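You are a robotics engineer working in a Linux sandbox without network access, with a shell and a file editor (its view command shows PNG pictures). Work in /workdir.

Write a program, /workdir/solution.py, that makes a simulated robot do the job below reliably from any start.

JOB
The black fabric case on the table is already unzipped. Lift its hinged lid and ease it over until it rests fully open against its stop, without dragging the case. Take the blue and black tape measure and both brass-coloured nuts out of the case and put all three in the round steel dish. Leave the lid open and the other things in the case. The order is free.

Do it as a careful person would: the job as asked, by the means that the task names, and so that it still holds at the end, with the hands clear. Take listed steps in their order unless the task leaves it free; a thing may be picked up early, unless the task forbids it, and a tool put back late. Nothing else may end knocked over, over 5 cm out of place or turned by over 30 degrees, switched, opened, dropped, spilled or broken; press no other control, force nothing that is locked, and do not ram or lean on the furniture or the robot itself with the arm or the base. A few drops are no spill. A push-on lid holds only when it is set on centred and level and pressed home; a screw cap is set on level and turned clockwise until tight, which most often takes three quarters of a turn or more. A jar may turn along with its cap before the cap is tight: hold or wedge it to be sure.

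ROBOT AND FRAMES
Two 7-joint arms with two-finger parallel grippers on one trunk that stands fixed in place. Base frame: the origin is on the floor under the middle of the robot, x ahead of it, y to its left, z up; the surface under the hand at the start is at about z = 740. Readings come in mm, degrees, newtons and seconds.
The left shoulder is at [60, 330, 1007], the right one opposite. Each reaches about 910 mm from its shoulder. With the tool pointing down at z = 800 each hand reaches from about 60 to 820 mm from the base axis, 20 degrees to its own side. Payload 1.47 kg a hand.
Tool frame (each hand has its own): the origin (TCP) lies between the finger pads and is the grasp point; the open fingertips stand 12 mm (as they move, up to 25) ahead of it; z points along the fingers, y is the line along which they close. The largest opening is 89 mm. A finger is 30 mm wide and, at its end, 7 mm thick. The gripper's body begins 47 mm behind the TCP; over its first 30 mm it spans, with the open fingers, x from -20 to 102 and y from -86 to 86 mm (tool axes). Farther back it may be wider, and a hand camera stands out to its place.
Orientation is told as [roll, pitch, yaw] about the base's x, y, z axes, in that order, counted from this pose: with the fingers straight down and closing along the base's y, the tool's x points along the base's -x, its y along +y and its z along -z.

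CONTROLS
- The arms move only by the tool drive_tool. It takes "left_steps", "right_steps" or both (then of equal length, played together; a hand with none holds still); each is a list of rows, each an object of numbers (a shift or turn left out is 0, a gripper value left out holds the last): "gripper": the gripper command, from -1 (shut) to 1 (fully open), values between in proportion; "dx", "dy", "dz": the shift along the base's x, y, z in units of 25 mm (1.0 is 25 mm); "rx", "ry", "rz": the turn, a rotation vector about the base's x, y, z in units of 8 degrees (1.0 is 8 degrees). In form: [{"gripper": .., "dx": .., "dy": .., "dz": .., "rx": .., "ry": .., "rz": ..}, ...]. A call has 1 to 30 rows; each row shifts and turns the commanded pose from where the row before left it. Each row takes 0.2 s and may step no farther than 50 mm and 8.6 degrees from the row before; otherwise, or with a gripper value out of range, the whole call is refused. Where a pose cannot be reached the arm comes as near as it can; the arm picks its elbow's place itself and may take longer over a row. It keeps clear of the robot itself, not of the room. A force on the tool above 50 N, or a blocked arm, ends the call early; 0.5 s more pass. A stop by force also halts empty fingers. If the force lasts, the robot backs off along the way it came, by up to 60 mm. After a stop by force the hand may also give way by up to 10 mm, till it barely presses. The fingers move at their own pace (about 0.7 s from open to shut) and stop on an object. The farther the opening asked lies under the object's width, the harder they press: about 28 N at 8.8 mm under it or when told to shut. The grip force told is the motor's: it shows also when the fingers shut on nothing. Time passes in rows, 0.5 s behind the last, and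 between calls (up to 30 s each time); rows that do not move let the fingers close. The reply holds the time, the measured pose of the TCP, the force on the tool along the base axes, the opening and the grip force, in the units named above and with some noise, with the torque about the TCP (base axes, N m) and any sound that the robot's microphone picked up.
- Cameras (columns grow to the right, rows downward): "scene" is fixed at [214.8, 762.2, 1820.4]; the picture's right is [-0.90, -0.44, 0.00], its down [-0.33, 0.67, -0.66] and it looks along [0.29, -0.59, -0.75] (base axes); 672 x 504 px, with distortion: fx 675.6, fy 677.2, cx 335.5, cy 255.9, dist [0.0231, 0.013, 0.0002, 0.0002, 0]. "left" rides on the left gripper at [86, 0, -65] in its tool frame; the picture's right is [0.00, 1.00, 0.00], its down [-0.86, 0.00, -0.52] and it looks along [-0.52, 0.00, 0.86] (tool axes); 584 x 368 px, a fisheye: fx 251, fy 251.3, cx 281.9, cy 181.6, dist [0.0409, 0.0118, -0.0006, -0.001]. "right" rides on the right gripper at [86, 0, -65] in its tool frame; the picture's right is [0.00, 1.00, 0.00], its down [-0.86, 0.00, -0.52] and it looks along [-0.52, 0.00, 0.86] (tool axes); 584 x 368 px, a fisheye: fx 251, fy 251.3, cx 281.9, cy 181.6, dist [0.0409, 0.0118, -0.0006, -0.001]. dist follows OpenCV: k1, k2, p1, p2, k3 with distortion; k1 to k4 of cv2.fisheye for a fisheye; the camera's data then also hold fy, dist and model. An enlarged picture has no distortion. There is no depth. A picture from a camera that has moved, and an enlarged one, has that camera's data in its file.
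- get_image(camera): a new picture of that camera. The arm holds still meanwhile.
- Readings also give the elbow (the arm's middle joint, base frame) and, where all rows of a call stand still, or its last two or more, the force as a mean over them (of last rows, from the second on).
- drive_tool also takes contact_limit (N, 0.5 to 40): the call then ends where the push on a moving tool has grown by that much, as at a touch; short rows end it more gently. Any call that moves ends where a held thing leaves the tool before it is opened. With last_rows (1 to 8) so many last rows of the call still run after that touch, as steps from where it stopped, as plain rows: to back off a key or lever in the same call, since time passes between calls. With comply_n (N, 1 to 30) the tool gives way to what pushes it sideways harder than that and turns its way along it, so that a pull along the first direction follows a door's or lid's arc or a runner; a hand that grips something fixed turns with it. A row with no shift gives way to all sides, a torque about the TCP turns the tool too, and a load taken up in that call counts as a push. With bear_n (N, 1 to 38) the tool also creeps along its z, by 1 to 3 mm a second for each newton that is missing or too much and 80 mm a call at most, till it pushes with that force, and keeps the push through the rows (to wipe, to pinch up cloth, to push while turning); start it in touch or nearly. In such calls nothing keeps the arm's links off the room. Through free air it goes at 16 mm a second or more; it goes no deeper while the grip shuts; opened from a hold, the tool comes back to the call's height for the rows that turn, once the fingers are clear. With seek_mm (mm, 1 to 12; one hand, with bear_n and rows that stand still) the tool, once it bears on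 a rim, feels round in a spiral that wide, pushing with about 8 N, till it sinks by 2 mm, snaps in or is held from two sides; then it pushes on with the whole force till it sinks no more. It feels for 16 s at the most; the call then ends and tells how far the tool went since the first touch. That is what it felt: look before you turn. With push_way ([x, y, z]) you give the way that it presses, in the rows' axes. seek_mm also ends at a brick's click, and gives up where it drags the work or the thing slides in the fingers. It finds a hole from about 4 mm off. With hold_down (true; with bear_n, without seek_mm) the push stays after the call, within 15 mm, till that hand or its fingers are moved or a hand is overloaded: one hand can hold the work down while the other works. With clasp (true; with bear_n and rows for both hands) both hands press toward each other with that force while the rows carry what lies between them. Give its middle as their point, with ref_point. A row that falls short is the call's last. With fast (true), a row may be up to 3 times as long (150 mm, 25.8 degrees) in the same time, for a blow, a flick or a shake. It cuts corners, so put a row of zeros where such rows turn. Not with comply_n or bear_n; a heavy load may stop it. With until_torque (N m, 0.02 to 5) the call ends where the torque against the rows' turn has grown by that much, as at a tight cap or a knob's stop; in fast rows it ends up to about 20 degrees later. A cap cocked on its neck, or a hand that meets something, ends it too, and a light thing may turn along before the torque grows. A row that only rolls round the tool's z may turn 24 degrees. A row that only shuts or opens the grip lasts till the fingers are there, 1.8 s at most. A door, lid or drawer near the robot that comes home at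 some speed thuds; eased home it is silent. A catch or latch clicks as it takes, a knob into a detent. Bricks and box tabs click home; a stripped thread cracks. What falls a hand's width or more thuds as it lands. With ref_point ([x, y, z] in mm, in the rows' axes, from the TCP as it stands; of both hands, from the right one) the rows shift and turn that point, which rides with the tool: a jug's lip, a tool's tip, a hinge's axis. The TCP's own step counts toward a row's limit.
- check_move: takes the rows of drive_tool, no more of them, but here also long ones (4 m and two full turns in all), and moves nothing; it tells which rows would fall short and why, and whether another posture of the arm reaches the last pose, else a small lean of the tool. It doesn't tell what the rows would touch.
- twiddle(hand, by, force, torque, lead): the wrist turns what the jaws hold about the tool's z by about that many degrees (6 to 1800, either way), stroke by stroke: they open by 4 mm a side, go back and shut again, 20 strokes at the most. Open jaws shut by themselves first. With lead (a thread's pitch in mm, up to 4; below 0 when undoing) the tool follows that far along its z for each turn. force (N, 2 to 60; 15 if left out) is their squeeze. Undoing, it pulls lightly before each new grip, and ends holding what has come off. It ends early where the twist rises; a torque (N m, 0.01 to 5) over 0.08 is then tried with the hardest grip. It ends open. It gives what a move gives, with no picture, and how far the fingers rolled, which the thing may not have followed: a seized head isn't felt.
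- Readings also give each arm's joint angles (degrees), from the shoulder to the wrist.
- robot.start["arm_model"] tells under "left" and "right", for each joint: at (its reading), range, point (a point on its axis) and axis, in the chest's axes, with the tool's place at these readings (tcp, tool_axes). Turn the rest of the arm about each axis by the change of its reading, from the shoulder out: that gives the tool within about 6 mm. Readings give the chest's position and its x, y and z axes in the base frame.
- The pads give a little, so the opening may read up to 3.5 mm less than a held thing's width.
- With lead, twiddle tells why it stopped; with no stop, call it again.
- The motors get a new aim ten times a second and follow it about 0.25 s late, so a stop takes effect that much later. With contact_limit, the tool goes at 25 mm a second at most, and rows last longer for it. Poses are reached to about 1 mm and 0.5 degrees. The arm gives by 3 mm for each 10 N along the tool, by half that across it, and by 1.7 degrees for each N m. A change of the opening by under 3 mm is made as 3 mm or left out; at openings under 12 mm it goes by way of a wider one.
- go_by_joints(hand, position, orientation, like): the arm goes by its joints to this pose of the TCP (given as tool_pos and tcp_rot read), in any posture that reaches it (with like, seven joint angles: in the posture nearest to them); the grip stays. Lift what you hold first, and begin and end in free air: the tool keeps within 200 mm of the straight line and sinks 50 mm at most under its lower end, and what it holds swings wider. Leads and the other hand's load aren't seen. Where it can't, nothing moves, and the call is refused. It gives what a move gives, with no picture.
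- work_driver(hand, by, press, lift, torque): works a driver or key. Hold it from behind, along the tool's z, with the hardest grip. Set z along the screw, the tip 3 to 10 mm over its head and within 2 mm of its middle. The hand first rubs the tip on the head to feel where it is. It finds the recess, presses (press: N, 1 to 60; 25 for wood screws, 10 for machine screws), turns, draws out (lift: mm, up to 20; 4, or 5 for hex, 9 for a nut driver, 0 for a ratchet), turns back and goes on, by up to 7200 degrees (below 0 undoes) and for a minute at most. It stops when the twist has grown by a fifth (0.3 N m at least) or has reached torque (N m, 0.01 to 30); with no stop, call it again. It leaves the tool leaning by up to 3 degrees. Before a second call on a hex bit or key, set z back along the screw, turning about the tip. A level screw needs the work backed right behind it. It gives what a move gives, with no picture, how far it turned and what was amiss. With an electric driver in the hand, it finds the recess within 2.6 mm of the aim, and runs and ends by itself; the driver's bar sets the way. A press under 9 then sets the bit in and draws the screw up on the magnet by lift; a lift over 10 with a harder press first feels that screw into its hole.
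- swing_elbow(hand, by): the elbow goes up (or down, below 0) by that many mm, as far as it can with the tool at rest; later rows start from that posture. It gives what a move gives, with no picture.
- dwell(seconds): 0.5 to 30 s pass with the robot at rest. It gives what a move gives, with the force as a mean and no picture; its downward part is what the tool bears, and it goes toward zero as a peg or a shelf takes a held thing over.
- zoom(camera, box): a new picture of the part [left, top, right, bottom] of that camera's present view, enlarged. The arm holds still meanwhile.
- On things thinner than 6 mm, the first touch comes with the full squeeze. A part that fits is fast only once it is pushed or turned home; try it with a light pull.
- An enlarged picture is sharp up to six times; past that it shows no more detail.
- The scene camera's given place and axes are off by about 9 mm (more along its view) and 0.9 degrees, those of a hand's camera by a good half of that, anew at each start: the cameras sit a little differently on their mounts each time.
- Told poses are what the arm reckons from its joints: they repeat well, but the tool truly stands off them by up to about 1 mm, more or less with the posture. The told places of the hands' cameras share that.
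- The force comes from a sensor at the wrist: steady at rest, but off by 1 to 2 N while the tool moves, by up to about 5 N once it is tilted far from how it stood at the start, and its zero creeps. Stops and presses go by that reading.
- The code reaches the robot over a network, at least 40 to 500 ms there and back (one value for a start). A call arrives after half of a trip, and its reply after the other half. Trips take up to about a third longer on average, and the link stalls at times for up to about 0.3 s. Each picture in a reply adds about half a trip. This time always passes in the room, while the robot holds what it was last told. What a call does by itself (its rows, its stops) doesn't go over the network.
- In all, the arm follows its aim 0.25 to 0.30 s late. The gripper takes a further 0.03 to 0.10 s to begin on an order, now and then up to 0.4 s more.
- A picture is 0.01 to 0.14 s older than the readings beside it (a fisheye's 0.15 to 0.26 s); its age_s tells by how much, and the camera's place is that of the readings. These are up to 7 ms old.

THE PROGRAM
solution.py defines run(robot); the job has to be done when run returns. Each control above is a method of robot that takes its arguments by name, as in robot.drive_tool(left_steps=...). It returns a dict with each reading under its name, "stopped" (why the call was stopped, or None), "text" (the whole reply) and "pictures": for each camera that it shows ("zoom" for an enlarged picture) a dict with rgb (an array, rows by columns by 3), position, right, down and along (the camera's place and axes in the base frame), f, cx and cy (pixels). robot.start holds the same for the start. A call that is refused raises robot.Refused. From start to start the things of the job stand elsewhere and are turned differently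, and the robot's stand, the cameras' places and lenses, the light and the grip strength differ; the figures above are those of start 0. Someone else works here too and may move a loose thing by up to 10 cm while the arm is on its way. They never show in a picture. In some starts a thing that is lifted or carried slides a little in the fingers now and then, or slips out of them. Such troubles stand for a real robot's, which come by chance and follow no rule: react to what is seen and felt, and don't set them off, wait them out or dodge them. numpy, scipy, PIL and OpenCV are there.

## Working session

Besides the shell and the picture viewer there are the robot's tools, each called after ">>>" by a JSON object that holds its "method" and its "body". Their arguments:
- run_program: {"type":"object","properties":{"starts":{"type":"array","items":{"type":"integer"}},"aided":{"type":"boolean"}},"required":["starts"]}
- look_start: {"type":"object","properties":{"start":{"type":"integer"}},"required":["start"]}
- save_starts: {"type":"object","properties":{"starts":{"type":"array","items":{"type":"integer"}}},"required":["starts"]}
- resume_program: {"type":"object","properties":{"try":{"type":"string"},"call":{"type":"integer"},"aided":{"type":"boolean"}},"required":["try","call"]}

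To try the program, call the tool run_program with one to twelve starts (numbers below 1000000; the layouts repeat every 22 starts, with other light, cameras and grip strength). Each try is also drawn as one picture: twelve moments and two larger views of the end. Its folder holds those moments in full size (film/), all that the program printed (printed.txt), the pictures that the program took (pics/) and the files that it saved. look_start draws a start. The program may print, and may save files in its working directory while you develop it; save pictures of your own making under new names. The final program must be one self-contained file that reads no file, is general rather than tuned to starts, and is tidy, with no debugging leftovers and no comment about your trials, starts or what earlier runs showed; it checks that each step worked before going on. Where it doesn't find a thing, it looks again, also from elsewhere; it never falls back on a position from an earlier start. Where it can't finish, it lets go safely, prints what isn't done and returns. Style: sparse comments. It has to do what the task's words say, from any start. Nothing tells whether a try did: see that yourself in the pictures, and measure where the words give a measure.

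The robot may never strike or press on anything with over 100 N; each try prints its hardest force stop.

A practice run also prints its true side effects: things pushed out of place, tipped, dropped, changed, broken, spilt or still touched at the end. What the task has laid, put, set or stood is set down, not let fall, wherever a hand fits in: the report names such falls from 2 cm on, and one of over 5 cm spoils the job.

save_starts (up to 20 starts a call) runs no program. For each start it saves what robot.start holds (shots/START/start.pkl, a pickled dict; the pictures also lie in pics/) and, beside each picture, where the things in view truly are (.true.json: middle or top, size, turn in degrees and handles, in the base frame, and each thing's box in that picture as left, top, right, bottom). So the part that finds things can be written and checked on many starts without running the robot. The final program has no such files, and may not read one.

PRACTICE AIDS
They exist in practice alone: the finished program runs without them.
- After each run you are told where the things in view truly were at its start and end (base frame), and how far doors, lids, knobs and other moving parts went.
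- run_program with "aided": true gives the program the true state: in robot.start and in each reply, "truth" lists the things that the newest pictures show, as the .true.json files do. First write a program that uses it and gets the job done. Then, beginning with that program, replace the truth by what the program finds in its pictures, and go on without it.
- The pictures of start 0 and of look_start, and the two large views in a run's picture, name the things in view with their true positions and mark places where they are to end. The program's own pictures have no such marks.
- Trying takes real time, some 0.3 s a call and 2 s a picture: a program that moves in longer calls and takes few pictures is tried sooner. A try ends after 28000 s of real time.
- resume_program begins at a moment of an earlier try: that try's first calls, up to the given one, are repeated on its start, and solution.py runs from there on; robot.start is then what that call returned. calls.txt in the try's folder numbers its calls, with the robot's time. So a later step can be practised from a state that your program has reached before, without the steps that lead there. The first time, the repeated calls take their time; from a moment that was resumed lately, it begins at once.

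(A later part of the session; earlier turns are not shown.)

>>> {"method": "run_program", "body": {"starts": [95,96,97,98,99,100,101,102,103,104], "aided": true}}

```text
start 95: the program ran to its end; ended at 260 s after 147 calls; force stops 0; side effects: none; picture: runs/029_start95/film.png
truly, at the start (base frame, mm): case lid middle [776.0, 99.0, 845.0], turned to 49.6 degrees (shut 0.0, open 170.0); tape measure middle [785.0, 140.0, 776.0], turned 10.0 degrees; parts dish middle [411.0, 292.0, 761.0], turned -121.0 degrees; axle nut middle [755.0, 176.0, 748.0], turned -90.0 degrees; axle nut middle [761.0, 101.0, 748.0], turned -70.0 degrees
truly, at the end (base frame, mm): case lid middle [806.0, -39.0, 774.0], turned to 170.0 degrees (shut 0.0, open 170.0); tape measure middle [403.0, 318.0, 787.0], turned 9.0 degrees; parts dish middle [411.0, 292.0, 761.0], turned -121.0 degrees; axle nut middle [433.0, 269.0, 759.0], turned -96.0 degrees; axle nut middle [392.0, 257.0, 759.0], turned 16.0 degrees; plus key middle [616.0, 346.0, 785.0], slid to -0.0 (shut 0.0, open 2.0); power key middle [603.0, 344.0, 771.0], slid to -0.0 (shut 0.0, open 2.0); minus key middle [590.0, 343.0, 757.0], slid to -0.0 (shut 0.0, open 2.0); display lead middle [623.0, 439.0, 752.0]; handlebar display middle [633.0, 319.0, 767.0], turned -90.0 degrees
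truly, parts that move: case lid turns from 0 (shut) to 170 (open) degrees: 49.6 at the start, 49.6 to 170 on the way, 170 at the end; power key slides from 0 (shut) to 2 (open) mm: -0 at the start, -0 to -0 on the way, -0 at the end; plus key slides from 0 (shut) to 2 (open) mm: -0 at the start, -0 to -0 on the way, -0 at the end; minus key slides from 0 (shut) to 2 (open) mm: -0 at the start, -0 to -0 on the way, -0 at the end; right clamp screw turns from 0 (shut) to 360 (open) degrees: -0 at the start, -0 to -0 on the way, -0 at the end; zip slider slides from 0 (shut) to 197 (open) mm: 197 at the start, 197 to 197 on the way, 197 at the end; right clamp band turns from 0 (shut) to 15 (open) degrees: 0 at the start, 0 to 0 on the way, 0 at the end; left clamp screw turns from 0 (shut) to 360 (open) degrees: 0 at the start, 0 to 0 on the way, 0 at the end
the tape slipped out of the fingers
Done: the lid is open and all three things are in the dish.

start 96: the program ran to its end; ended at 266 s after 157 calls; force stops 0; side effects: none; picture: runs/029_start96/film.png
truly, at the start (base frame, mm): case lid middle [776.0, 98.0, 845.0], turned to 49.6 degrees (shut 0.0, open 170.0); tape measure middle [785.0, 139.0, 776.0], turned 10.0 degrees; parts dish middle [509.0, 107.0, 761.0], turned 96.0 degrees; axle nut middle [755.0, 176.0, 748.0], turned -90.0 degrees; axle nut middle [761.0, 100.0, 748.0], turned -70.0 degrees
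truly, at the end (base frame, mm): case lid middle [806.0, -40.0, 774.0], turned to 170.0 degrees (shut 0.0, open 170.0); tape measure middle [500.0, 85.0, 787.0], turned -26.0 degrees; parts dish middle [509.0, 107.0, 761.0], turned 96.0 degrees; axle nut middle [545.0, 118.0, 759.0], turned -117.0 degrees; axle nut middle [508.0, 146.0, 759.0], turned -108.0 degrees; plus key middle [616.0, 346.0, 785.0], slid to -0.0 (shut 0.0, open 2.0); power key middle [603.0, 344.0, 771.0], slid to -0.0 (shut 0.0, open 2.0); minus key middle [590.0, 342.0, 757.0], slid to -0.0 (shut 0.0, open 2.0); display lead middle [623.0, 439.0, 752.0]; handlebar display middle [633.0, 319.0, 767.0], turned -90.0 degrees
truly, parts that move: case lid turns from 0 (shut) to 170 (open) degrees: 49.6 at the start, 49.6 to 170 on the way, 170 at the end; plus key slides from 0 (shut) to 2 (open) mm: -0 at the start, -0 to -0 on the way, -0 at the end; power key slides from 0 (shut) to 2 (open) mm: -0 at the start, -0 to -0 on the way, -0 at the end; minus key slides from 0 (shut) to 2 (open) mm: -0 at the start, -0 to -0 on the way, -0 at the end; right clamp screw turns from 0 (shut) to 360 (open) degrees: -0 at the start, -0 to -0 on the way, -0 at the end; zip slider slides from 0 (shut) to 197 (open) mm: 197 at the start, 197 to 197 on the way, 197 at the end; right clamp band turns from 0 (shut) to 15 (open) degrees: 0 at the start, 0 to 0 on the way, 0 at the end; left clamp screw turns from 0 (shut) to 360 (open) degrees: 0 at the start, 0 to 0 on the way, 0 at the end
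the nut slipped out of the fingers
the nut is not where it was
Done: the lid is open and all three things are in the dish.

start 97: the program ran to its end; ended at 257 s after 139 calls; force stops 0; side effects: none; picture: runs/029_start97/film.png
truly, at the start (base frame, mm): case lid middle [776.0, 99.0, 845.0], turned to 49.6 degrees (shut 0.0, open 170.0); tape measure middle [785.0, 140.0, 776.0], turned 10.0 degrees; parts dish middle [430.0, 116.0, 761.0], turned 18.0 degrees; axle nut middle [755.0, 176.0, 748.0], turned -90.0 degrees; axle nut middle [761.0, 101.0, 748.0], turned -70.0 degrees; plus key middle [616.0, 346.0, 785.0], slid to -0.0 (shut 0.0, open 2.0); power key middle [603.0, 344.0, 771.0], slid to -0.0 (shut 0.0, open 2.0); minus key middle [590.0, 343.0, 757.0], slid to -0.0 (shut 0.0, open 2.0); handlebar display middle [633.0, 319.0, 767.0], turned -90.0 degrees; display lead middle [623.0, 439.0, 752.0]
truly, at the end (base frame, mm): case lid middle [806.0, -40.0, 774.0], turned to 170.0 degrees (shut 0.0, open 170.0); tape measure middle [416.0, 93.0, 787.0], turned -30.0 degrees; parts dish middle [430.0, 116.0, 761.0], turned 18.0 degrees; axle nut middle [454.0, 129.0, 759.0], turned -75.0 degrees; axle nut middle [418.0, 155.0, 759.0], turned -119.0 degrees; plus key middle [616.0, 346.0, 785.0], slid to -0.0 (shut 0.0, open 2.0); power key middle [603.0, 344.0, 771.0], slid to -0.0 (shut 0.0, open 2.0); minus key middle [590.0, 343.0, 757.0], slid to -0.0 (shut 0.0, open 2.0); display lead middle [623.0, 439.0, 752.0]; handlebar display middle [633.0, 319.0, 767.0], turned -90.0 degrees
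truly, parts that move: case lid turns from 0 (shut) to 170 (open) degrees: 49.6 at the start, 49.6 to 170 on the way, 170 at the end; plus key slides from 0 (shut) to 2 (open) mm: -0 at the start, -0 to -0 on the way, -0 at the end; power key slides from 0 (shut) to 2 (open) mm: -0 at the start, -0 to -0 on the way, -0 at the end; minus key slides from 0 (shut) to 2 (open) mm: -0 at the start, -0 to -0 on the way, -0 at the end; zip slider slides from 0 (shut) to 197 (open) mm: 197 at the start, 197 to 197 on the way, 197 at the end; right clamp screw turns from 0 (shut) to 360 (open) degrees: -0 at the start, -0 to -0 on the way, -0 at the end; right clamp band turns from 0 (shut) to 15 (open) degrees: 0 at the start, 0 to 0 on the way, 0 at the end; left clamp screw turns from 0 (shut) to 360 (open) degrees: 0 at the start, 0 to 0 on the way, 0 at the end
the nut is not where it was
Done: the lid is open and all three things are in the dish.

start 98: the program ran to its end; ended at 228 s after 130 calls; force stops 0; side effects: none; picture: runs/029_start98/film.png
truly, at the start (base frame, mm): case lid middle [726.0, 98.0, 845.0], turned to 49.6 degrees (shut 0.0, open 170.0); tape measure middle [735.0, 139.0, 776.0], turned 10.0 degrees; parts dish middle [282.0, 58.0, 761.0], turned 103.0 degrees; axle nut middle [705.0, 176.0, 748.0], turned -90.0 degrees; axle nut middle [711.0, 100.0, 748.0], turned -70.0 degrees; plus key middle [566.0, 346.0, 785.0], slid to -0.0 (shut 0.0, open 2.0); handlebar display middle [583.0, 319.0, 767.0], turned -90.0 degrees; power key middle [553.0, 344.0, 771.0], slid to -0.0 (shut 0.0, open 2.0); minus key middle [540.0, 342.0, 757.0], slid to -0.0 (shut 0.0, open 2.0); kit hex key middle [640.0, 121.0, 745.0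], turned -70.0 degrees; display lead middle [573.0, 439.0, 752.0]
truly, at the end (base frame, mm): case lid middle [756.0, -40.0, 774.0], turned to 170.0 degrees (shut 0.0, open 170.0); tape measure middle [259.0, 40.0, 787.0], turned -51.0 degrees; parts dish middle [282.0, 58.0, 761.0], turned 103.0 degrees; axle nut middle [284.0, 93.0, 759.0], turned -172.0 degrees; axle nut middle [314.0, 56.0, 759.0], turned -67.0 degrees; plus key middle [566.0, 346.0, 785.0], slid to -0.0 (shut 0.0, open 2.0); power key middle [553.0, 344.0, 771.0], slid to -0.0 (shut 0.0, open 2.0); minus key middle [540.0, 342.0, 757.0], slid to -0.0 (shut 0.0, open 2.0); display lead middle [573.0, 439.0, 752.0]; handlebar display middle [583.0, 319.0, 767.0], turned -90.0 degrees; throttle grip middle [655.0, 431.0, 760.0], turned to -0.0 degrees (shut 0.0, open 65.0)
truly, parts that move: case lid turns from 0 (shut) to 170 (open) degrees: 49.6 at the start, 49.6 to 170 on the way, 170 at the end; plus key slides from 0 (shut) to 2 (open) mm: -0 at the start, -0 to -0 on the way, -0 at the end; power key slides from 0 (shut) to 2 (open) mm: -0 at the start, -0 to -0 on the way, -0 at the end; minus key slides from 0 (shut) to 2 (open) mm: -0 at the start, -0 to -0 on the way, -0 at the end; right clamp screw turns from 0 (shut) to 360 (open) degrees: -0 at the start, -0 to -0 on the way, -0 at the end; zip slider slides from 0 (shut) to 197 (open) mm: 197 at the start, 197 to 197 on the way, 197 at the end; right clamp band turns from 0 (shut) to 15 (open) degrees: 0 at the start, 0 to 0 on the way, 0 at the end; throttle grip turns from 0 (shut) to 65 (open) degrees: -0 at the start, -0 to -0 on the way, -0 at the end
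Done: the lid is open and all three things are in the dish.

start 99: the program ran to its end; ended at 247 s after 157 calls; force stops 0; side effects: none; picture: runs/029_start99/film.png
truly, at the start (base frame, mm): case lid middle [726.0, 99.0, 845.0], turned to 49.6 degrees (shut 0.0, open 170.0); tape measure middle [735.0, 140.0, 776.0], turned 10.0 degrees; parts dish middle [348.0, 226.0, 761.0], turned 73.0 degrees; axle nut middle [705.0, 176.0, 748.0], turned -90.0 degrees; axle nut middle [711.0, 101.0, 748.0], turned -70.0 degrees; plus key middle [566.0, 346.0, 785.0], slid to -0.0 (shut 0.0, open 2.0); power key middle [553.0, 344.0, 771.0], slid to -0.0 (shut 0.0, open 2.0); handlebar display middle [583.0, 319.0, 767.0], turned -90.0 degrees; minus key middle [540.0, 343.0, 757.0], slid to -0.0 (shut 0.0, open 2.0); kit hex key middle [640.0, 121.0, 745.0], turned -70.0 degrees; display lead middle [573.0, 439.0, 752.0]
truly, at the end (base frame, mm): case lid middle [756.0, -40.0, 774.0], turned to 170.0 degrees (shut 0.0, open 170.0); tape measure middle [339.0, 205.0, 787.0], turned -19.0 degrees; parts dish middle [348.0, 226.0, 761.0], turned 73.0 degrees; axle nut middle [377.0, 243.0, 759.0], turned -95.0 degrees; axle nut middle [338.0, 257.0, 759.0], turned -141.0 degrees; plus key middle [566.0, 346.0, 785.0], slid to -0.0 (shut 0.0, open 2.0); power key middle [553.0, 344.0, 771.0], slid to -0.0 (shut 0.0, open 2.0); minus key middle [540.0, 343.0, 757.0], slid to -0.0 (shut 0.0, open 2.0); display lead middle [573.0, 439.0, 752.0]; handlebar display middle [583.0, 319.0, 767.0], turned -90.0 degrees; throttle grip middle [654.0, 431.0, 760.0], turned to -0.0 degrees (shut 0.0, open 65.0)
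truly, parts that move: case lid turns from 0 (shut) to 170 (open) degrees: 49.6 at the start, 49.6 to 170 on the way, 170 at the end; plus key slides from 0 (shut) to 2 (open) mm: -0 at the start, -0 to -0 on the way, -0 at the end; power key slides from 0 (shut) to 2 (open) mm: -0 at the start, -0 to -0 on the way, -0 at the end; minus key slides from 0 (shut) to 2 (open) mm: -0 at the start, -0 to -0 on the way, -0 at the end; zip slider slides from 0 (shut) to 197 (open) mm: 197 at the start, 197 to 197 on the way, 197 at the end; right clamp screw turns from 0 (shut) to 360 (open) degrees: -0 at the start, -0 to -0 on the way, -0 at the end; right clamp band turns from 0 (shut) to 15 (open) degrees: 0 at the start, 0 to 0 on the way, 0 at the end; throttle grip turns from 0 (shut) to 65 (open) degrees: -0 at the start, -0 to -0 on the way, -0 at the end
the nut slipped out of the fingers
the nut is not where it was
Done: the lid is open and all three things are in the dish.

start 100: the program ran to its end; ended at 241 s after 139 calls; force stops 0; side effects: none; picture: runs/029_start100/film.png
truly, at the start (base frame, mm): case lid middle [776.0, 98.0, 845.0], turned to 49.6 degrees (shut 0.0, open 170.0); tape measure middle [785.0, 139.0, 776.0], turned 10.0 degrees; parts dish middle [366.0, 28.0, 761.0], turned -18.0 degrees; axle nut middle [755.0, 176.0, 748.0], turned -90.0 degrees; axle nut middle [761.0, 100.0, 748.0], turned -70.0 degrees
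truly, at the end (base frame, mm): case lid middle [806.0, -40.0, 774.0], turned to 170.0 degrees (shut 0.0, open 170.0); tape measure middle [340.0, 22.0, 787.0], turned -74.0 degrees; parts dish middle [366.0, 28.0, 761.0], turned -18.0 degrees; axle nut middle [394.0, 18.0, 759.0], turned -106.0 degrees; axle nut middle [385.0, 61.0, 759.0], turned -120.0 degrees; plus key middle [616.0, 346.0, 785.0], slid to -0.0 (shut 0.0, open 2.0); power key middle [603.0, 344.0, 771.0], slid to -0.0 (shut 0.0, open 2.0); minus key middle [590.0, 342.0, 757.0], slid to -0.0 (shut 0.0, open 2.0); display lead middle [623.0, 439.0, 752.0]; handlebar display middle [633.0, 319.0, 767.0], turned -90.0 degrees
truly, parts that move: case lid turns from 0 (shut) to 170 (open) degrees: 49.6 at the start, 49.6 to 170 on the way, 170 at the end; right clamp screw turns from 0 (shut) to 360 (open) degrees: -0 at the start, -0 to -0 on the way, -0 at the end; zip slider slides from 0 (shut) to 197 (open) mm: 197 at the start, 197 to 197 on the way, 197 at the end; plus key slides from 0 (shut) to 2 (open) mm: -0 at the start, -0 to -0 on the way, -0 at the end; right clamp band turns from 0 (shut) to 15 (open) degrees: 0 at the start, 0 to 0 on the way, 0 at the end; power key slides from 0 (shut) to 2 (open) mm: -0 at the start, -0 to -0 on the way, -0 at the end; minus key slides from 0 (shut) to 2 (open) mm: -0 at the start, -0 to -0 on the way, -0 at the end; left clamp screw turns from 0 (shut) to 360 (open) degrees: 0 at the start, 0 to 0 on the way, 0 at the end
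the nut is not where it was
Done: the lid is open and all three things are in the dish.

start 101: the program ran to its end; ended at 224 s after 138 calls; force stops 0; side effects: none; picture: runs/029_start101/film.png
truly, at the start (base frame, mm): case lid middle [776.0, 99.0, 845.0], turned to 49.6 degrees (shut 0.0, open 170.0); tape measure middle [785.0, 140.0, 776.0], turned 10.0 degrees; parts dish middle [412.0, -7.0, 761.0], turned 14.0 degrees; axle nut middle [755.0, 176.0, 748.0], turned -90.0 degrees; axle nut middle [761.0, 101.0, 748.0], turned -70.0 degrees; handlebar display middle [633.0, 319.0, 767.0], turned -90.0 degrees
truly, at the end (base frame, mm): case lid middle [806.0, -40.0, 774.0], turned to 170.0 degrees (shut 0.0, open 170.0); tape measure middle [396.0, -25.0, 787.0], turned -45.0 degrees; parts dish middle [412.0, -7.0, 761.0], turned 14.0 degrees; axle nut middle [424.0, 27.0, 759.0], turned 164.0 degrees; axle nut middle [440.0, -10.0, 759.0], turned -29.0 degrees; plus key middle [616.0, 346.0, 785.0], slid to -0.0 (shut 0.0, open 2.0); power key middle [603.0, 344.0, 771.0], slid to -0.0 (shut 0.0, open 2.0); minus key middle [590.0, 343.0, 757.0], slid to -0.0 (shut 0.0, open 2.0); display lead middle [623.0, 439.0, 752.0]; handlebar display middle [633.0, 319.0, 767.0], turned -90.0 degrees
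truly, parts that move: case lid turns from 0 (shut) to 170 (open) degrees: 49.6 at the start, 49.6 to 170 on the way, 170 at the end; plus key slides from 0 (shut) to 2 (open) mm: -0 at the start, -0 to -0 on the way, -0 at the end; power key slides from 0 (shut) to 2 (open) mm: -0 at the start, -0 to -0 on the way, -0 at the end; minus key slides from 0 (shut) to 2 (open) mm: -0 at the start, -0 to -0 on the way, -0 at the end; zip slider slides from 0 (shut) to 197 (open) mm: 197 at the start, 197 to 197 on the way, 197 at the end; right clamp screw turns from 0 (shut) to 360 (open) degrees: -0 at the start, -0 to -0 on the way, -0 at the end; right clamp band turns from 0 (shut) to 15 (open) degrees: 0 at the start, 0 to 0 on the way, 0 at the end; left clamp screw turns from 0 (shut) to 360 (open) degrees: 0 at the start, 0 to 0 on the way, 0 at the end
the nut is not where it was
Done: the lid is open and all three things are in the dish.

start 102: the program ran to its end; ended at 253 s after 139 calls; force stops 0; side effects: none; picture: runs/029_start102/film.png
truly, at the start (base frame, mm): case lid middle [776.0, 99.0, 845.0], turned to 49.6 degrees (shut 0.0, open 170.0); tape measure middle [785.0, 140.0, 776.0], turned 10.0 degrees; parts dish middle [397.0, 80.0, 761.0], turned 47.0 degrees; axle nut middle [755.0, 176.0, 748.0], turned -90.0 degrees; axle nut middle [761.0, 101.0, 748.0], turned -70.0 degrees
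truly, at the end (base frame, mm): case lid middle [806.0, -40.0, 774.0], turned to 170.0 degrees (shut 0.0, open 170.0); tape measure middle [371.0, 69.0, 787.0], turned -67.0 degrees; parts dish middle [397.0, 80.0, 761.0], turned 47.0 degrees; axle nut middle [425.0, 70.0, 759.0], turned -81.0 degrees; axle nut middle [411.0, 110.0, 759.0], turned -171.0 degrees; plus key middle [616.0, 346.0, 785.0], slid to -0.0 (shut 0.0, open 2.0); power key middle [603.0, 344.0, 771.0], slid to -0.0 (shut 0.0, open 2.0); minus key middle [590.0, 343.0, 757.0], slid to -0.0 (shut 0.0, open 2.0); display lead middle [623.0, 439.0, 752.0]; handlebar display middle [633.0, 319.0, 767.0], turned -90.0 degrees
truly, parts that move: case lid turns from 0 (shut) to 170 (open) degrees: 49.6 at the start, 49.6 to 170 on the way, 170 at the end; power key slides from 0 (shut) to 2 (open) mm: -0 at the start, -0 to -0 on the way, -0 at the end; minus key slides from 0 (shut) to 2 (open) mm: -0 at the start, -0 to -0 on the way, -0 at the end; plus key slides from 0 (shut) to 2 (open) mm: -0 at the start, -0 to -0 on the way, -0 at the end; right clamp screw turns from 0 (shut) to 360 (open) degrees: -0 at the start, -0 to -0 on the way, -0 at the end; zip slider slides from 0 (shut) to 197 (open) mm: 197 at the start, 197 to 197 on the way, 197 at the end; right clamp band turns from 0 (shut) to 15 (open) degrees: 0 at the start, 0 to 0 on the way, 0 at the end; left clamp screw turns from 0 (shut) to 360 (open) degrees: 0 at the start, 0 to 0 on the way, 0 at the end
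the nut is not where it was
Done: the lid is open and all three things are in the dish.

start 103: the program ran to its end; ended at 283 s after 175 calls; force stops 0; side effects: none; picture: runs/029_start103/film.png
truly, at the start (base frame, mm): case lid middle [726.0, 98.0, 845.0], turned to 49.6 degrees (shut 0.0, open 170.0); tape measure middle [735.0, 139.0, 776.0], turned 10.0 degrees; parts dish middle [375.0, 130.0, 761.0], turned 46.0 degrees; axle nut middle [705.0, 176.0, 748.0], turned -90.0 degrees; axle nut middle [711.0, 100.0, 748.0], turned -70.0 degrees
truly, at the end (base frame, mm): case lid middle [756.0, -40.0, 774.0], turned to 170.0 degrees (shut 0.0, open 170.0); tape measure middle [362.0, 107.0, 787.0], turned -32.0 degrees; parts dish middle [375.0, 130.0, 761.0], turned 46.0 degrees; axle nut middle [407.0, 135.0, 759.0], turned -47.0 degrees; axle nut middle [375.0, 155.0, 764.0], turned 103.0 degrees; plus key middle [566.0, 346.0, 785.0], slid to -0.0 (shut 0.0, open 2.0); power key middle [553.0, 344.0, 771.0], slid to -0.0 (shut 0.0, open 2.0); minus key middle [540.0, 342.0, 757.0], slid to -0.0 (shut 0.0, open 2.0); display lead middle [573.0, 439.0, 752.0]; handlebar display middle [583.0, 319.0, 767.0], turned -90.0 degrees; throttle grip middle [655.0, 431.0, 760.0], turned to -0.0 degrees (shut 0.0, open 65.0)
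truly, parts that move: case lid turns from 0 (shut) to 170 (open) degrees: 49.6 at the start, 49.6 to 170 on the way, 170 at the end; plus key slides from 0 (shut) to 2 (open) mm: -0 at the start, -0 to -0 on the way, -0 at the end; power key slides from 0 (shut) to 2 (open) mm: -0 at the start, -0 to -0 on the way, -0 at the end; minus key slides from 0 (shut) to 2 (open) mm: -0 at the start, -0 to -0 on the way, -0 at the end; right clamp screw turns from 0 (shut) to 360 (open) degrees: -0 at the start, -0 to -0 on the way, -0 at the end; zip slider slides from 0 (shut) to 197 (open) mm: 197 at the start, 197 to 197 on the way, 197 at the end; right clamp band turns from 0 (shut) to 15 (open) degrees: 0 at the start, 0 to 0 on the way, 0 at the end; throttle grip turns from 0 (shut) to 65 (open) degrees: -0 at the start, -0 to -0 on the way, -0 at the end
the nut is not where it was
the nut slipped out of the fingers
Done: the lid is open and all three things are in the dish.

start 104: the program ran to its end; ended at 255 s after 128 calls; force stops 0; side effects: none; picture: runs/029_start104/film.png
truly, at the start (base frame, mm): case lid middle [776.0, 98.0, 845.0], turned to 49.6 degrees (shut 0.0, open 170.0); tape measure middle [785.0, 139.0, 776.0], turned 10.0 degrees; parts dish middle [516.0, 115.0, 761.0], turned 3.0 degrees; axle nut middle [755.0, 176.0, 748.0], turned -90.0 degrees; axle nut middle [761.0, 100.0, 748.0], turned -70.0 degrees
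truly, at the end (base frame, mm): case lid middle [806.0, -40.0, 774.0], turned to 170.0 degrees (shut 0.0, open 170.0); tape measure middle [507.0, 92.0, 787.0], turned -25.0 degrees; parts dish middle [516.0, 115.0, 761.0], turned 3.0 degrees; axle nut middle [510.0, 150.0, 759.0], turned -147.0 degrees; axle nut middle [547.0, 128.0, 759.0], turned -175.0 degrees; plus key middle [616.0, 346.0, 785.0], slid to -0.0 (shut 0.0, open 2.0); power key middle [603.0, 344.0, 771.0], slid to -0.0 (shut 0.0, open 2.0); minus key middle [590.0, 342.0, 757.0], slid to -0.0 (shut 0.0, open 2.0); display lead middle [623.0, 439.0, 752.0]; handlebar display middle [633.0, 319.0, 767.0], turned -90.0 degrees
truly, parts that move: case lid turns from 0 (shut) to 170 (open) degrees: 49.6 at the start, 49.6 to 170 on the way, 170 at the end; plus key slides from 0 (shut) to 2 (open) mm: -0 at the start, -0 to -0 on the way, -0 at the end; power key slides from 0 (shut) to 2 (open) mm: -0 at the start, -0 to -0 on the way, -0 at the end; minus key slides from 0 (shut) to 2 (open) mm: -0 at the start, -0 to -0 on the way, -0 at the end; right clamp screw turns from 0 (shut) to 360 (open) degrees: -0 at the start, -0 to -0 on the way, -0 at the end; zip slider slides from 0 (shut) to 197 (open) mm: 197 at the start, 197 to 197 on the way, 197 at the end; right clamp band turns from 0 (shut) to 15 (open) degrees: 0 at the start, 0 to 0 on the way, 0 at the end; left clamp screw turns from 0 (shut) to 360 (open) degrees: 0 at the start, 0 to 0 on the way, 0 at the end
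Done: the lid is open and all three things are in the dish.
```

```bash
cd /workdir/dev; ls; ls ../runs | tail -5; wc -l src/*.py; cat build.sh
```

```text
a.txt
after.pkl
aided_job.py
aided_vision.py
b.txt
base.py
before.pkl
build.sh
c1.png
cam.py
data.py
ed.py
exp_lid.py
fault.py
fault2.py
fault3.py
kin.py
lg.sh
lib.py
m0.png
m1.png
m2.png
m2.py
m3.png
mont.py
mounts.pkl
mounts2.pkl
ov.py
rec.py
resume.py
resume90.py
seat.pkl
sl.sh
src
src_v1
src_v2
src_v3
src_v4
src_v5
t_68.py
t_cal.py
t_carry.py
t_case.py
t_case2.py
t_case3.py
t_cl2.py
t_clut.py
t_col.py
t_col2.py
t_dish.py
t_dish0.py
t_dish2.py
t_edge.py
t_edge2.py
t_fing.py
t_gt.py
t_lid.py
t_notch.py
t_nut.py
t_ov.py
t_place.py
t_plan.py
t_seat.py
t_seat2.py
t_slips.py
t_split.py
t_start.py
t_sweep.py
t_tape.py
t_tape0.py
t_tape3.py
t_two.py
t_y.py
t_y2.py
tab.py
tl.sh
v.png
view.py
029_start95
029_start96
029_start97
029_start98
029_start99
  291 src/1_shapes.py
  212 src/2_camera.py
   92 src/2_find.py
  177 src/2_things.py
  175 src/3_hand.py
  250 src/4_plan.py
  485 src/5_job.py
 1682 total
#!/bin/bash
cd /workdir/dev
python3 - "$@" <<'P'
import sys
parts=[open(f'src/{n}.py').read().strip('\n') for n in ('1_shapes','2_camera','2_find','2_things','3_hand','4_plan','5_job')]
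s='\n\n\n'.join(parts)+'\n'
for extra in sys.argv[1:]: s+=open(extra).read()
open('../solution.py','w').write(s); compile(s,'solution.py','exec'); print(len(s.split('\n')),'lines')
P
```

```bash
cd /workdir; ls -d runs/029* 2>/dev/null; ls; for f in runs/029*/log.txt; do echo $f; grep -h sag_of $f | cut -c1-200; done
```

```text
runs/029_start100
runs/029_start101
runs/029_start102
runs/029_start103
runs/029_start104
runs/029_start95
runs/029_start96
runs/029_start97
runs/029_start98
runs/029_start99
dev
pics
runs
shots
solution.py
start0
runs/029_start100/log.txt
     sag_of 0.99  0.1s
     sag_of 0.65  0.1s
runs/029_start101/log.txt
     sag_of 0.40  0.1s
     sag_of 0.88  0.0s
runs/029_start102/log.txt
     sag_of 0.98  0.1s
     sag_of 0.00  0.0s
runs/029_start103/log.txt
     sag_of 0.21  0.0s
     sag_of 1.41  0.0s
runs/029_start104/log.txt
     sag_of 0.12  0.0s
     sag_of 0.08  0.0s
runs/029_start95/log.txt
     sag_of 0.98  0.0s
     sag_of 0.94  0.1s
runs/029_start96/log.txt
     sag_of 0.00  0.0s
     sag_of 0.40  0.0s
runs/029_start97/log.txt
     sag_of 7.83  0.0s
     sag_of 0.30  0.0s
runs/029_start98/log.txt
     sag_of 10.02  0.1s
     sag_of 0.00  0.1s
runs/029_start99/log.txt
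     sag_of 3.50  0.1s
     sag_of 8.27  0.1s
```

```bash
cd /workdir/dev; cat src/1_shapes.py
```

```text
"""Open the zip case and move the tape measure and both brass nuts into the steel dish.

Lengths are in mm, angles in degrees, places in the robot's base frame.
"""
from contextlib import contextmanager, suppress
from dataclasses import astuple, dataclass, replace
from functools import cache
from itertools import chain, islice, product

import cv2
import numpy as np
from scipy.spatial.transform import Rotation

TABLE = 740.0
UP = np.array([0.0, 0.0, 1.0])
WORK_AREA = np.array([550.0, 0.0, TABLE])
TOOL_DOWN = np.diag([-1.0, 1.0, -1.0])
CAMERA_ON_TOOL = np.array([86.0, 0.0, -65.0])
FULL_OPENING = 89.0


class Trouble(Exception):
    """A step has not worked."""


class Slip(Trouble):
    """The held thing has left the fingers."""


@contextmanager
def noting_trouble():
    try:
        yield
    except Trouble as trouble:
        print(trouble)


# ---------------------------------------------------------------- geometry

def unit(v):
    return v / np.maximum(np.linalg.norm(v, axis=-1, keepdims=True), 1e-9)


def level(angle):
    return np.array([np.cos(np.radians(angle)), np.sin(np.radians(angle)), 0.0])


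def azimuth(v):
    return np.degrees(np.arctan2(v[1], v[0]))


def wrap(angle):
    return (angle + 180.0) % 360.0 - 180.0


def apart(a, b):
    """Horizontal distance."""
    return np.linalg.norm((np.asarray(a)[..., :2] - np.asarray(b)[..., :2]), axis=-1)


def at_height(p, z):
    return np.array([p[0], p[1], z], float)


def spin(rotvec):
    return cv2.Rodrigues(np.radians(np.asarray(rotvec, float)))[0]


def attitude(heading, lean=0.0, towards=0.0):
    """Tool axes with the camera on the side `heading` and the fingers leaning `towards` an azimuth."""
    return spin(lean * level(towards - 90)) @ spin((heading - 180) * UP) @ TOOL_DOWN


def swing_and_heading(axes):
    pivot = np.cross(-UP, axes[:, 2])
    swing = unit(pivot) * np.degrees(np.arctan2(np.linalg.norm(pivot), -axes[2, 2]))
    return swing, azimuth(spin(-swing) @ axes[:, 0])


def circle(radius, count):
    a = np.linspace(0, 2 * np.pi, count, endpoint=False)
    return radius * np.c_[np.cos(a), np.sin(a), np.zeros(count)]


def rounded_rectangle(half, radius, per_corner=5):
    quarter = np.linspace(0, 90, per_corner)
    signs = ((1, 1), (-1, 1), (-1, -1), (1, -1))
    return np.array([np.r_[np.multiply(sign, np.subtract(half, radius)), 0] + radius * level(90 * k + a)
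                     for k, sign in enumerate(signs) for a in quarter])


def box_distance(points, half, radius=0.0):
    q = np.abs(points) - np.asarray(half) + np.asarray(radius)[..., None]
    return np.linalg.norm(np.maximum(q, 0), axis=-1) + np.minimum(q.max(axis=-1), 0) - radius


def extruded(across, along):
    return box_distance(np.stack([across, along], -1) + 1e3, (1e3, 1e3))


def first_of(candidates):
    return next(filter(None, candidates), None)


def lattice(*ranges):
    return np.array(list(product(*ranges)), float)


# ---------------------------------------------------------------- the things

@dataclass
class Case:
    """Tray and lid; `yaw` is the way of the hinge's axis, about which the lid opens by `angle`."""
    x: float
    y: float
    yaw: float
    angle: float

    HALF = (139.0, 88.0)
    CORNER = 31.5
    RIM, FLOOR, WALL = 27.5, 3.0, 7.0
    HINGE = np.array([0.0, -93.0, 29.0])
    LID_MIDDLE, LID_EDGE, LID_INNER, LID_OUTER = 91.5, 180.0, 1.5, 14.0
    AJAR, STOP = 42.0, 170.0

    @property
    def origin(self):
        return np.array([self.x, self.y, TABLE])

    @property
    def axes(self):
        return spin(self.yaw * UP)

    @property
    def hinge(self):
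        return self.origin + self.axes @ self.HINGE

    @property
    def lid_axes(self):
        """Columns: along the hinge, towards the free edge, out of the lid's outer face."""
        return self.axes @ spin([self.angle, 0, 0])

    def bodies(self):
        """Corner points of the tray and of the lid."""
        ring = rounded_rectangle(self.HALF, self.CORNER)
        tray = np.vstack([ring, ring + self.RIM * UP])
        lid = np.vstack([ring + [0, self.LID_MIDDLE, h] for h in (self.LID_INNER, self.LID_OUTER)])
        return [self.origin + tray @ self.axes.T, self.hinge + lid @ self.lid_axes.T]

    def outside(self, points):
        """Horizontal distance from the tray's outer wall, negative within it."""
        return box_distance(((points - self.origin) @ self.axes)[..., :2], self.HALF, self.CORNER)

    def distance(self, points):
        wall = extruded(np.abs(self.outside(points) + self.WALL / 2) - self.WALL / 2, points[..., 2] - TABLE - self.RIM)
        q = (points - self.hinge) @ self.lid_axes - [0, self.LID_MIDDLE, (self.LID_INNER + self.LID_OUTER) / 2]
        lid = extruded(box_distance(q[..., :2], self.HALF, self.CORNER),
                       np.abs(q[..., 2]) - (self.LID_OUTER - self.LID_INNER) / 2)
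        return np.minimum(wall, lid)

    def hides(self, thing, eye):
        return self.distance(np.linspace(thing.points(), eye, 50)[1:]).min() < 0

    def lid_surface(self, p, margin=0.0):
        """Height of the open lid's inner face at p, or None more than `margin` beside the lid."""
        normal = self.lid_axes[:, 2]
        if normal[2] > -0.9:
            return None
        q = p + UP * (self.LID_INNER - (p - self.hinge) @ normal) / normal[2]
        beside = box_distance(((q - self.hinge) @ self.lid_axes)[:2] - [0, self.LID_MIDDLE], self.HALF, self.CORNER)
        return q[2] if beside < margin else None


@dataclass
class Dish:
    x: float
    y: float

    RIM_RADIUS, FLOOR_RADIUS, RIM, FLOOR = 74.0, 61.0, 41.5, 13.5

    @property
    def origin(self):
        return np.array([self.x, self.y, TABLE])

    def bodies(self):
        return [self.origin + np.vstack([circle(self.RIM_RADIUS, 48) + self.RIM * UP, circle(self.FLOOR_RADIUS + 1, 48)])]

    def holds(self, thing):
        return apart(thing.centre, self.origin) < self.FLOOR_RADIUS and thing.bottom < TABLE + self.FLOOR + 15

    def distance(self, points, from_within=False):
        """Distance from the wall; from within, all that lies beyond the wall counts as solid."""
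        z = points[..., 2] - TABLE
        inwards = np.interp(z, [self.FLOOR, self.RIM], [self.FLOOR_RADIUS, self.RIM_RADIUS - 3]) - apart(points, self.origin)
        return extruded(inwards if from_within else np.abs(inwards + 2) - 2, z - self.RIM - 1)


@dataclass(eq=False)
class Thing:
    """A nut or the tape measure; `axes` are the tape's front, its top and its label's normal, or end in a nut's bore."""
    kind: str
    centre: np.ndarray
    axes: np.ndarray

    HALVES = {"tape": np.array([36.0, 33.5, 16.0]), "nut": np.array([11.5, 11.5, 5.5])}
    ROUNDING = {"tape": (32.0, 5.0), "nut": (11.5, 11.5)}

    @property
    def half(self):
        return self.HALVES[self.kind]

    @property
    def on_edge(self):
        return abs(self.axes[2, 2]) < 0.7

    @property
    def bottom(self):
        return self.points()[:, 2].min()

    def points(self):
        upper, lower = (rounded_rectangle(self.half[:2], radius, 4) for radius in self.ROUNDING[self.kind])
        corners = np.vstack([upper[:8], lower[8:]])
        ring = np.linspace(corners, np.roll(corners, 1, axis=0), 4 if self.kind == "tape" else 1, endpoint=False).reshape(-1, 3)
        return self.centre + np.vstack([ring + s * self.half[2] * UP for s in (-1, 0, 1)]) @ self.axes.T

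    def distance(self, points):
        q = (points - self.centre) @ self.axes
        radius = np.where(q[..., 1] > 0, *self.ROUNDING[self.kind])
        return extruded(box_distance(q[..., :2], self.half[:2], radius), np.abs(q[..., 2]) - self.half[2])


def floor_height(p, case, dish):
    """Height of what a thing would lie on at p."""
    if dish and apart(p, dish.origin) < Dish.RIM_RADIUS - 5:
        return TABLE + Dish.FLOOR
    if case.outside(p) < 0:
        return TABLE + Case.FLOOR
    return case.lid_surface(p) or TABLE


def clearance(points, obstacles):
    return np.min([o.distance(points).min(axis=-1) for o in obstacles], axis=0)


# ---------------------------------------------------------------- the gripper, in tool axes

def link_angle(opening):
    return np.arccos((opening / 2 - 9) / 55)


def fingertip(opening):
    """How far the fingertips stand ahead of the TCP."""
    return 55 * np.sin(link_angle(opening)) - 29.9


def finger_bodies(opening):
    """Corner points of the pad, its plate and the bar behind it, for both fingers."""
    y, z = opening / 2, fingertip(opening) - 2.0
    pad = lattice((-13.7, 13.7), (y - 0.4, y + 3), (z - 37, z))
    plate = lattice((-15.7, 15.7), (y + 0.7, y + 6.8), (z - 37, z))
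    bar = lattice((-8, 8), (y + 4, y + 13.5), (z - 37, z - 9.3))
    return [part * [1, side, 1] for side in (-1, 1) for part in (pad, plate, bar)]


def knuckle(opening):
    a = link_angle(opening) - np.radians(25.5)
    return 35 + 57 * np.cos(a), 57 * np.sin(a) - 91


def gripper_bodies(opening):
    """What the hand's own camera sees of the gripper."""
    y, z = opening / 2, fingertip(opening)
    out, back = knuckle(opening)
    links = np.vstack([lattice((-16, 16), (y, y + 25), (z - 40,)), lattice((-10, 10), (y + 6, y + 22), (z - 33,)),
                       lattice((-12, 12), (out + 8,), (back + 6,)), lattice((-16, 16), (8, out), (back - 12,))])
    return finger_bodies(opening) + [links, links * [1, -1, 1], lattice((-30, 27), (-50, 50), (-75, -47))]


@cache
def gripper_points(opening):
    y, z = opening / 2, fingertip(opening)
    links = np.linspace((y + 17, z - 45), knuckle(opening), 4)
    side = np.vstack([
        lattice((-16, -8, 0, 8, 16), (y, y + 7), z - np.array([0, 8, 16, 26, 39])),
        lattice((-8, 8), (y + 13.5,), z - np.array([8, 16, 26, 39])),
        [(x, *link) for x in (-7, 7) for link in links],
        lattice((-25, 0, 25), (8, 30, 50), (-47, -80)),
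        lattice((-55,), (17,), (-80, -120)),
        lattice((-38, 0, 38), (45,), (-150, -200)),
        [(94, 13, -62), (109, 13, -85), (75, 13, -75)]])
    return np.vstack([side, side * [1, -1, 1]])
```

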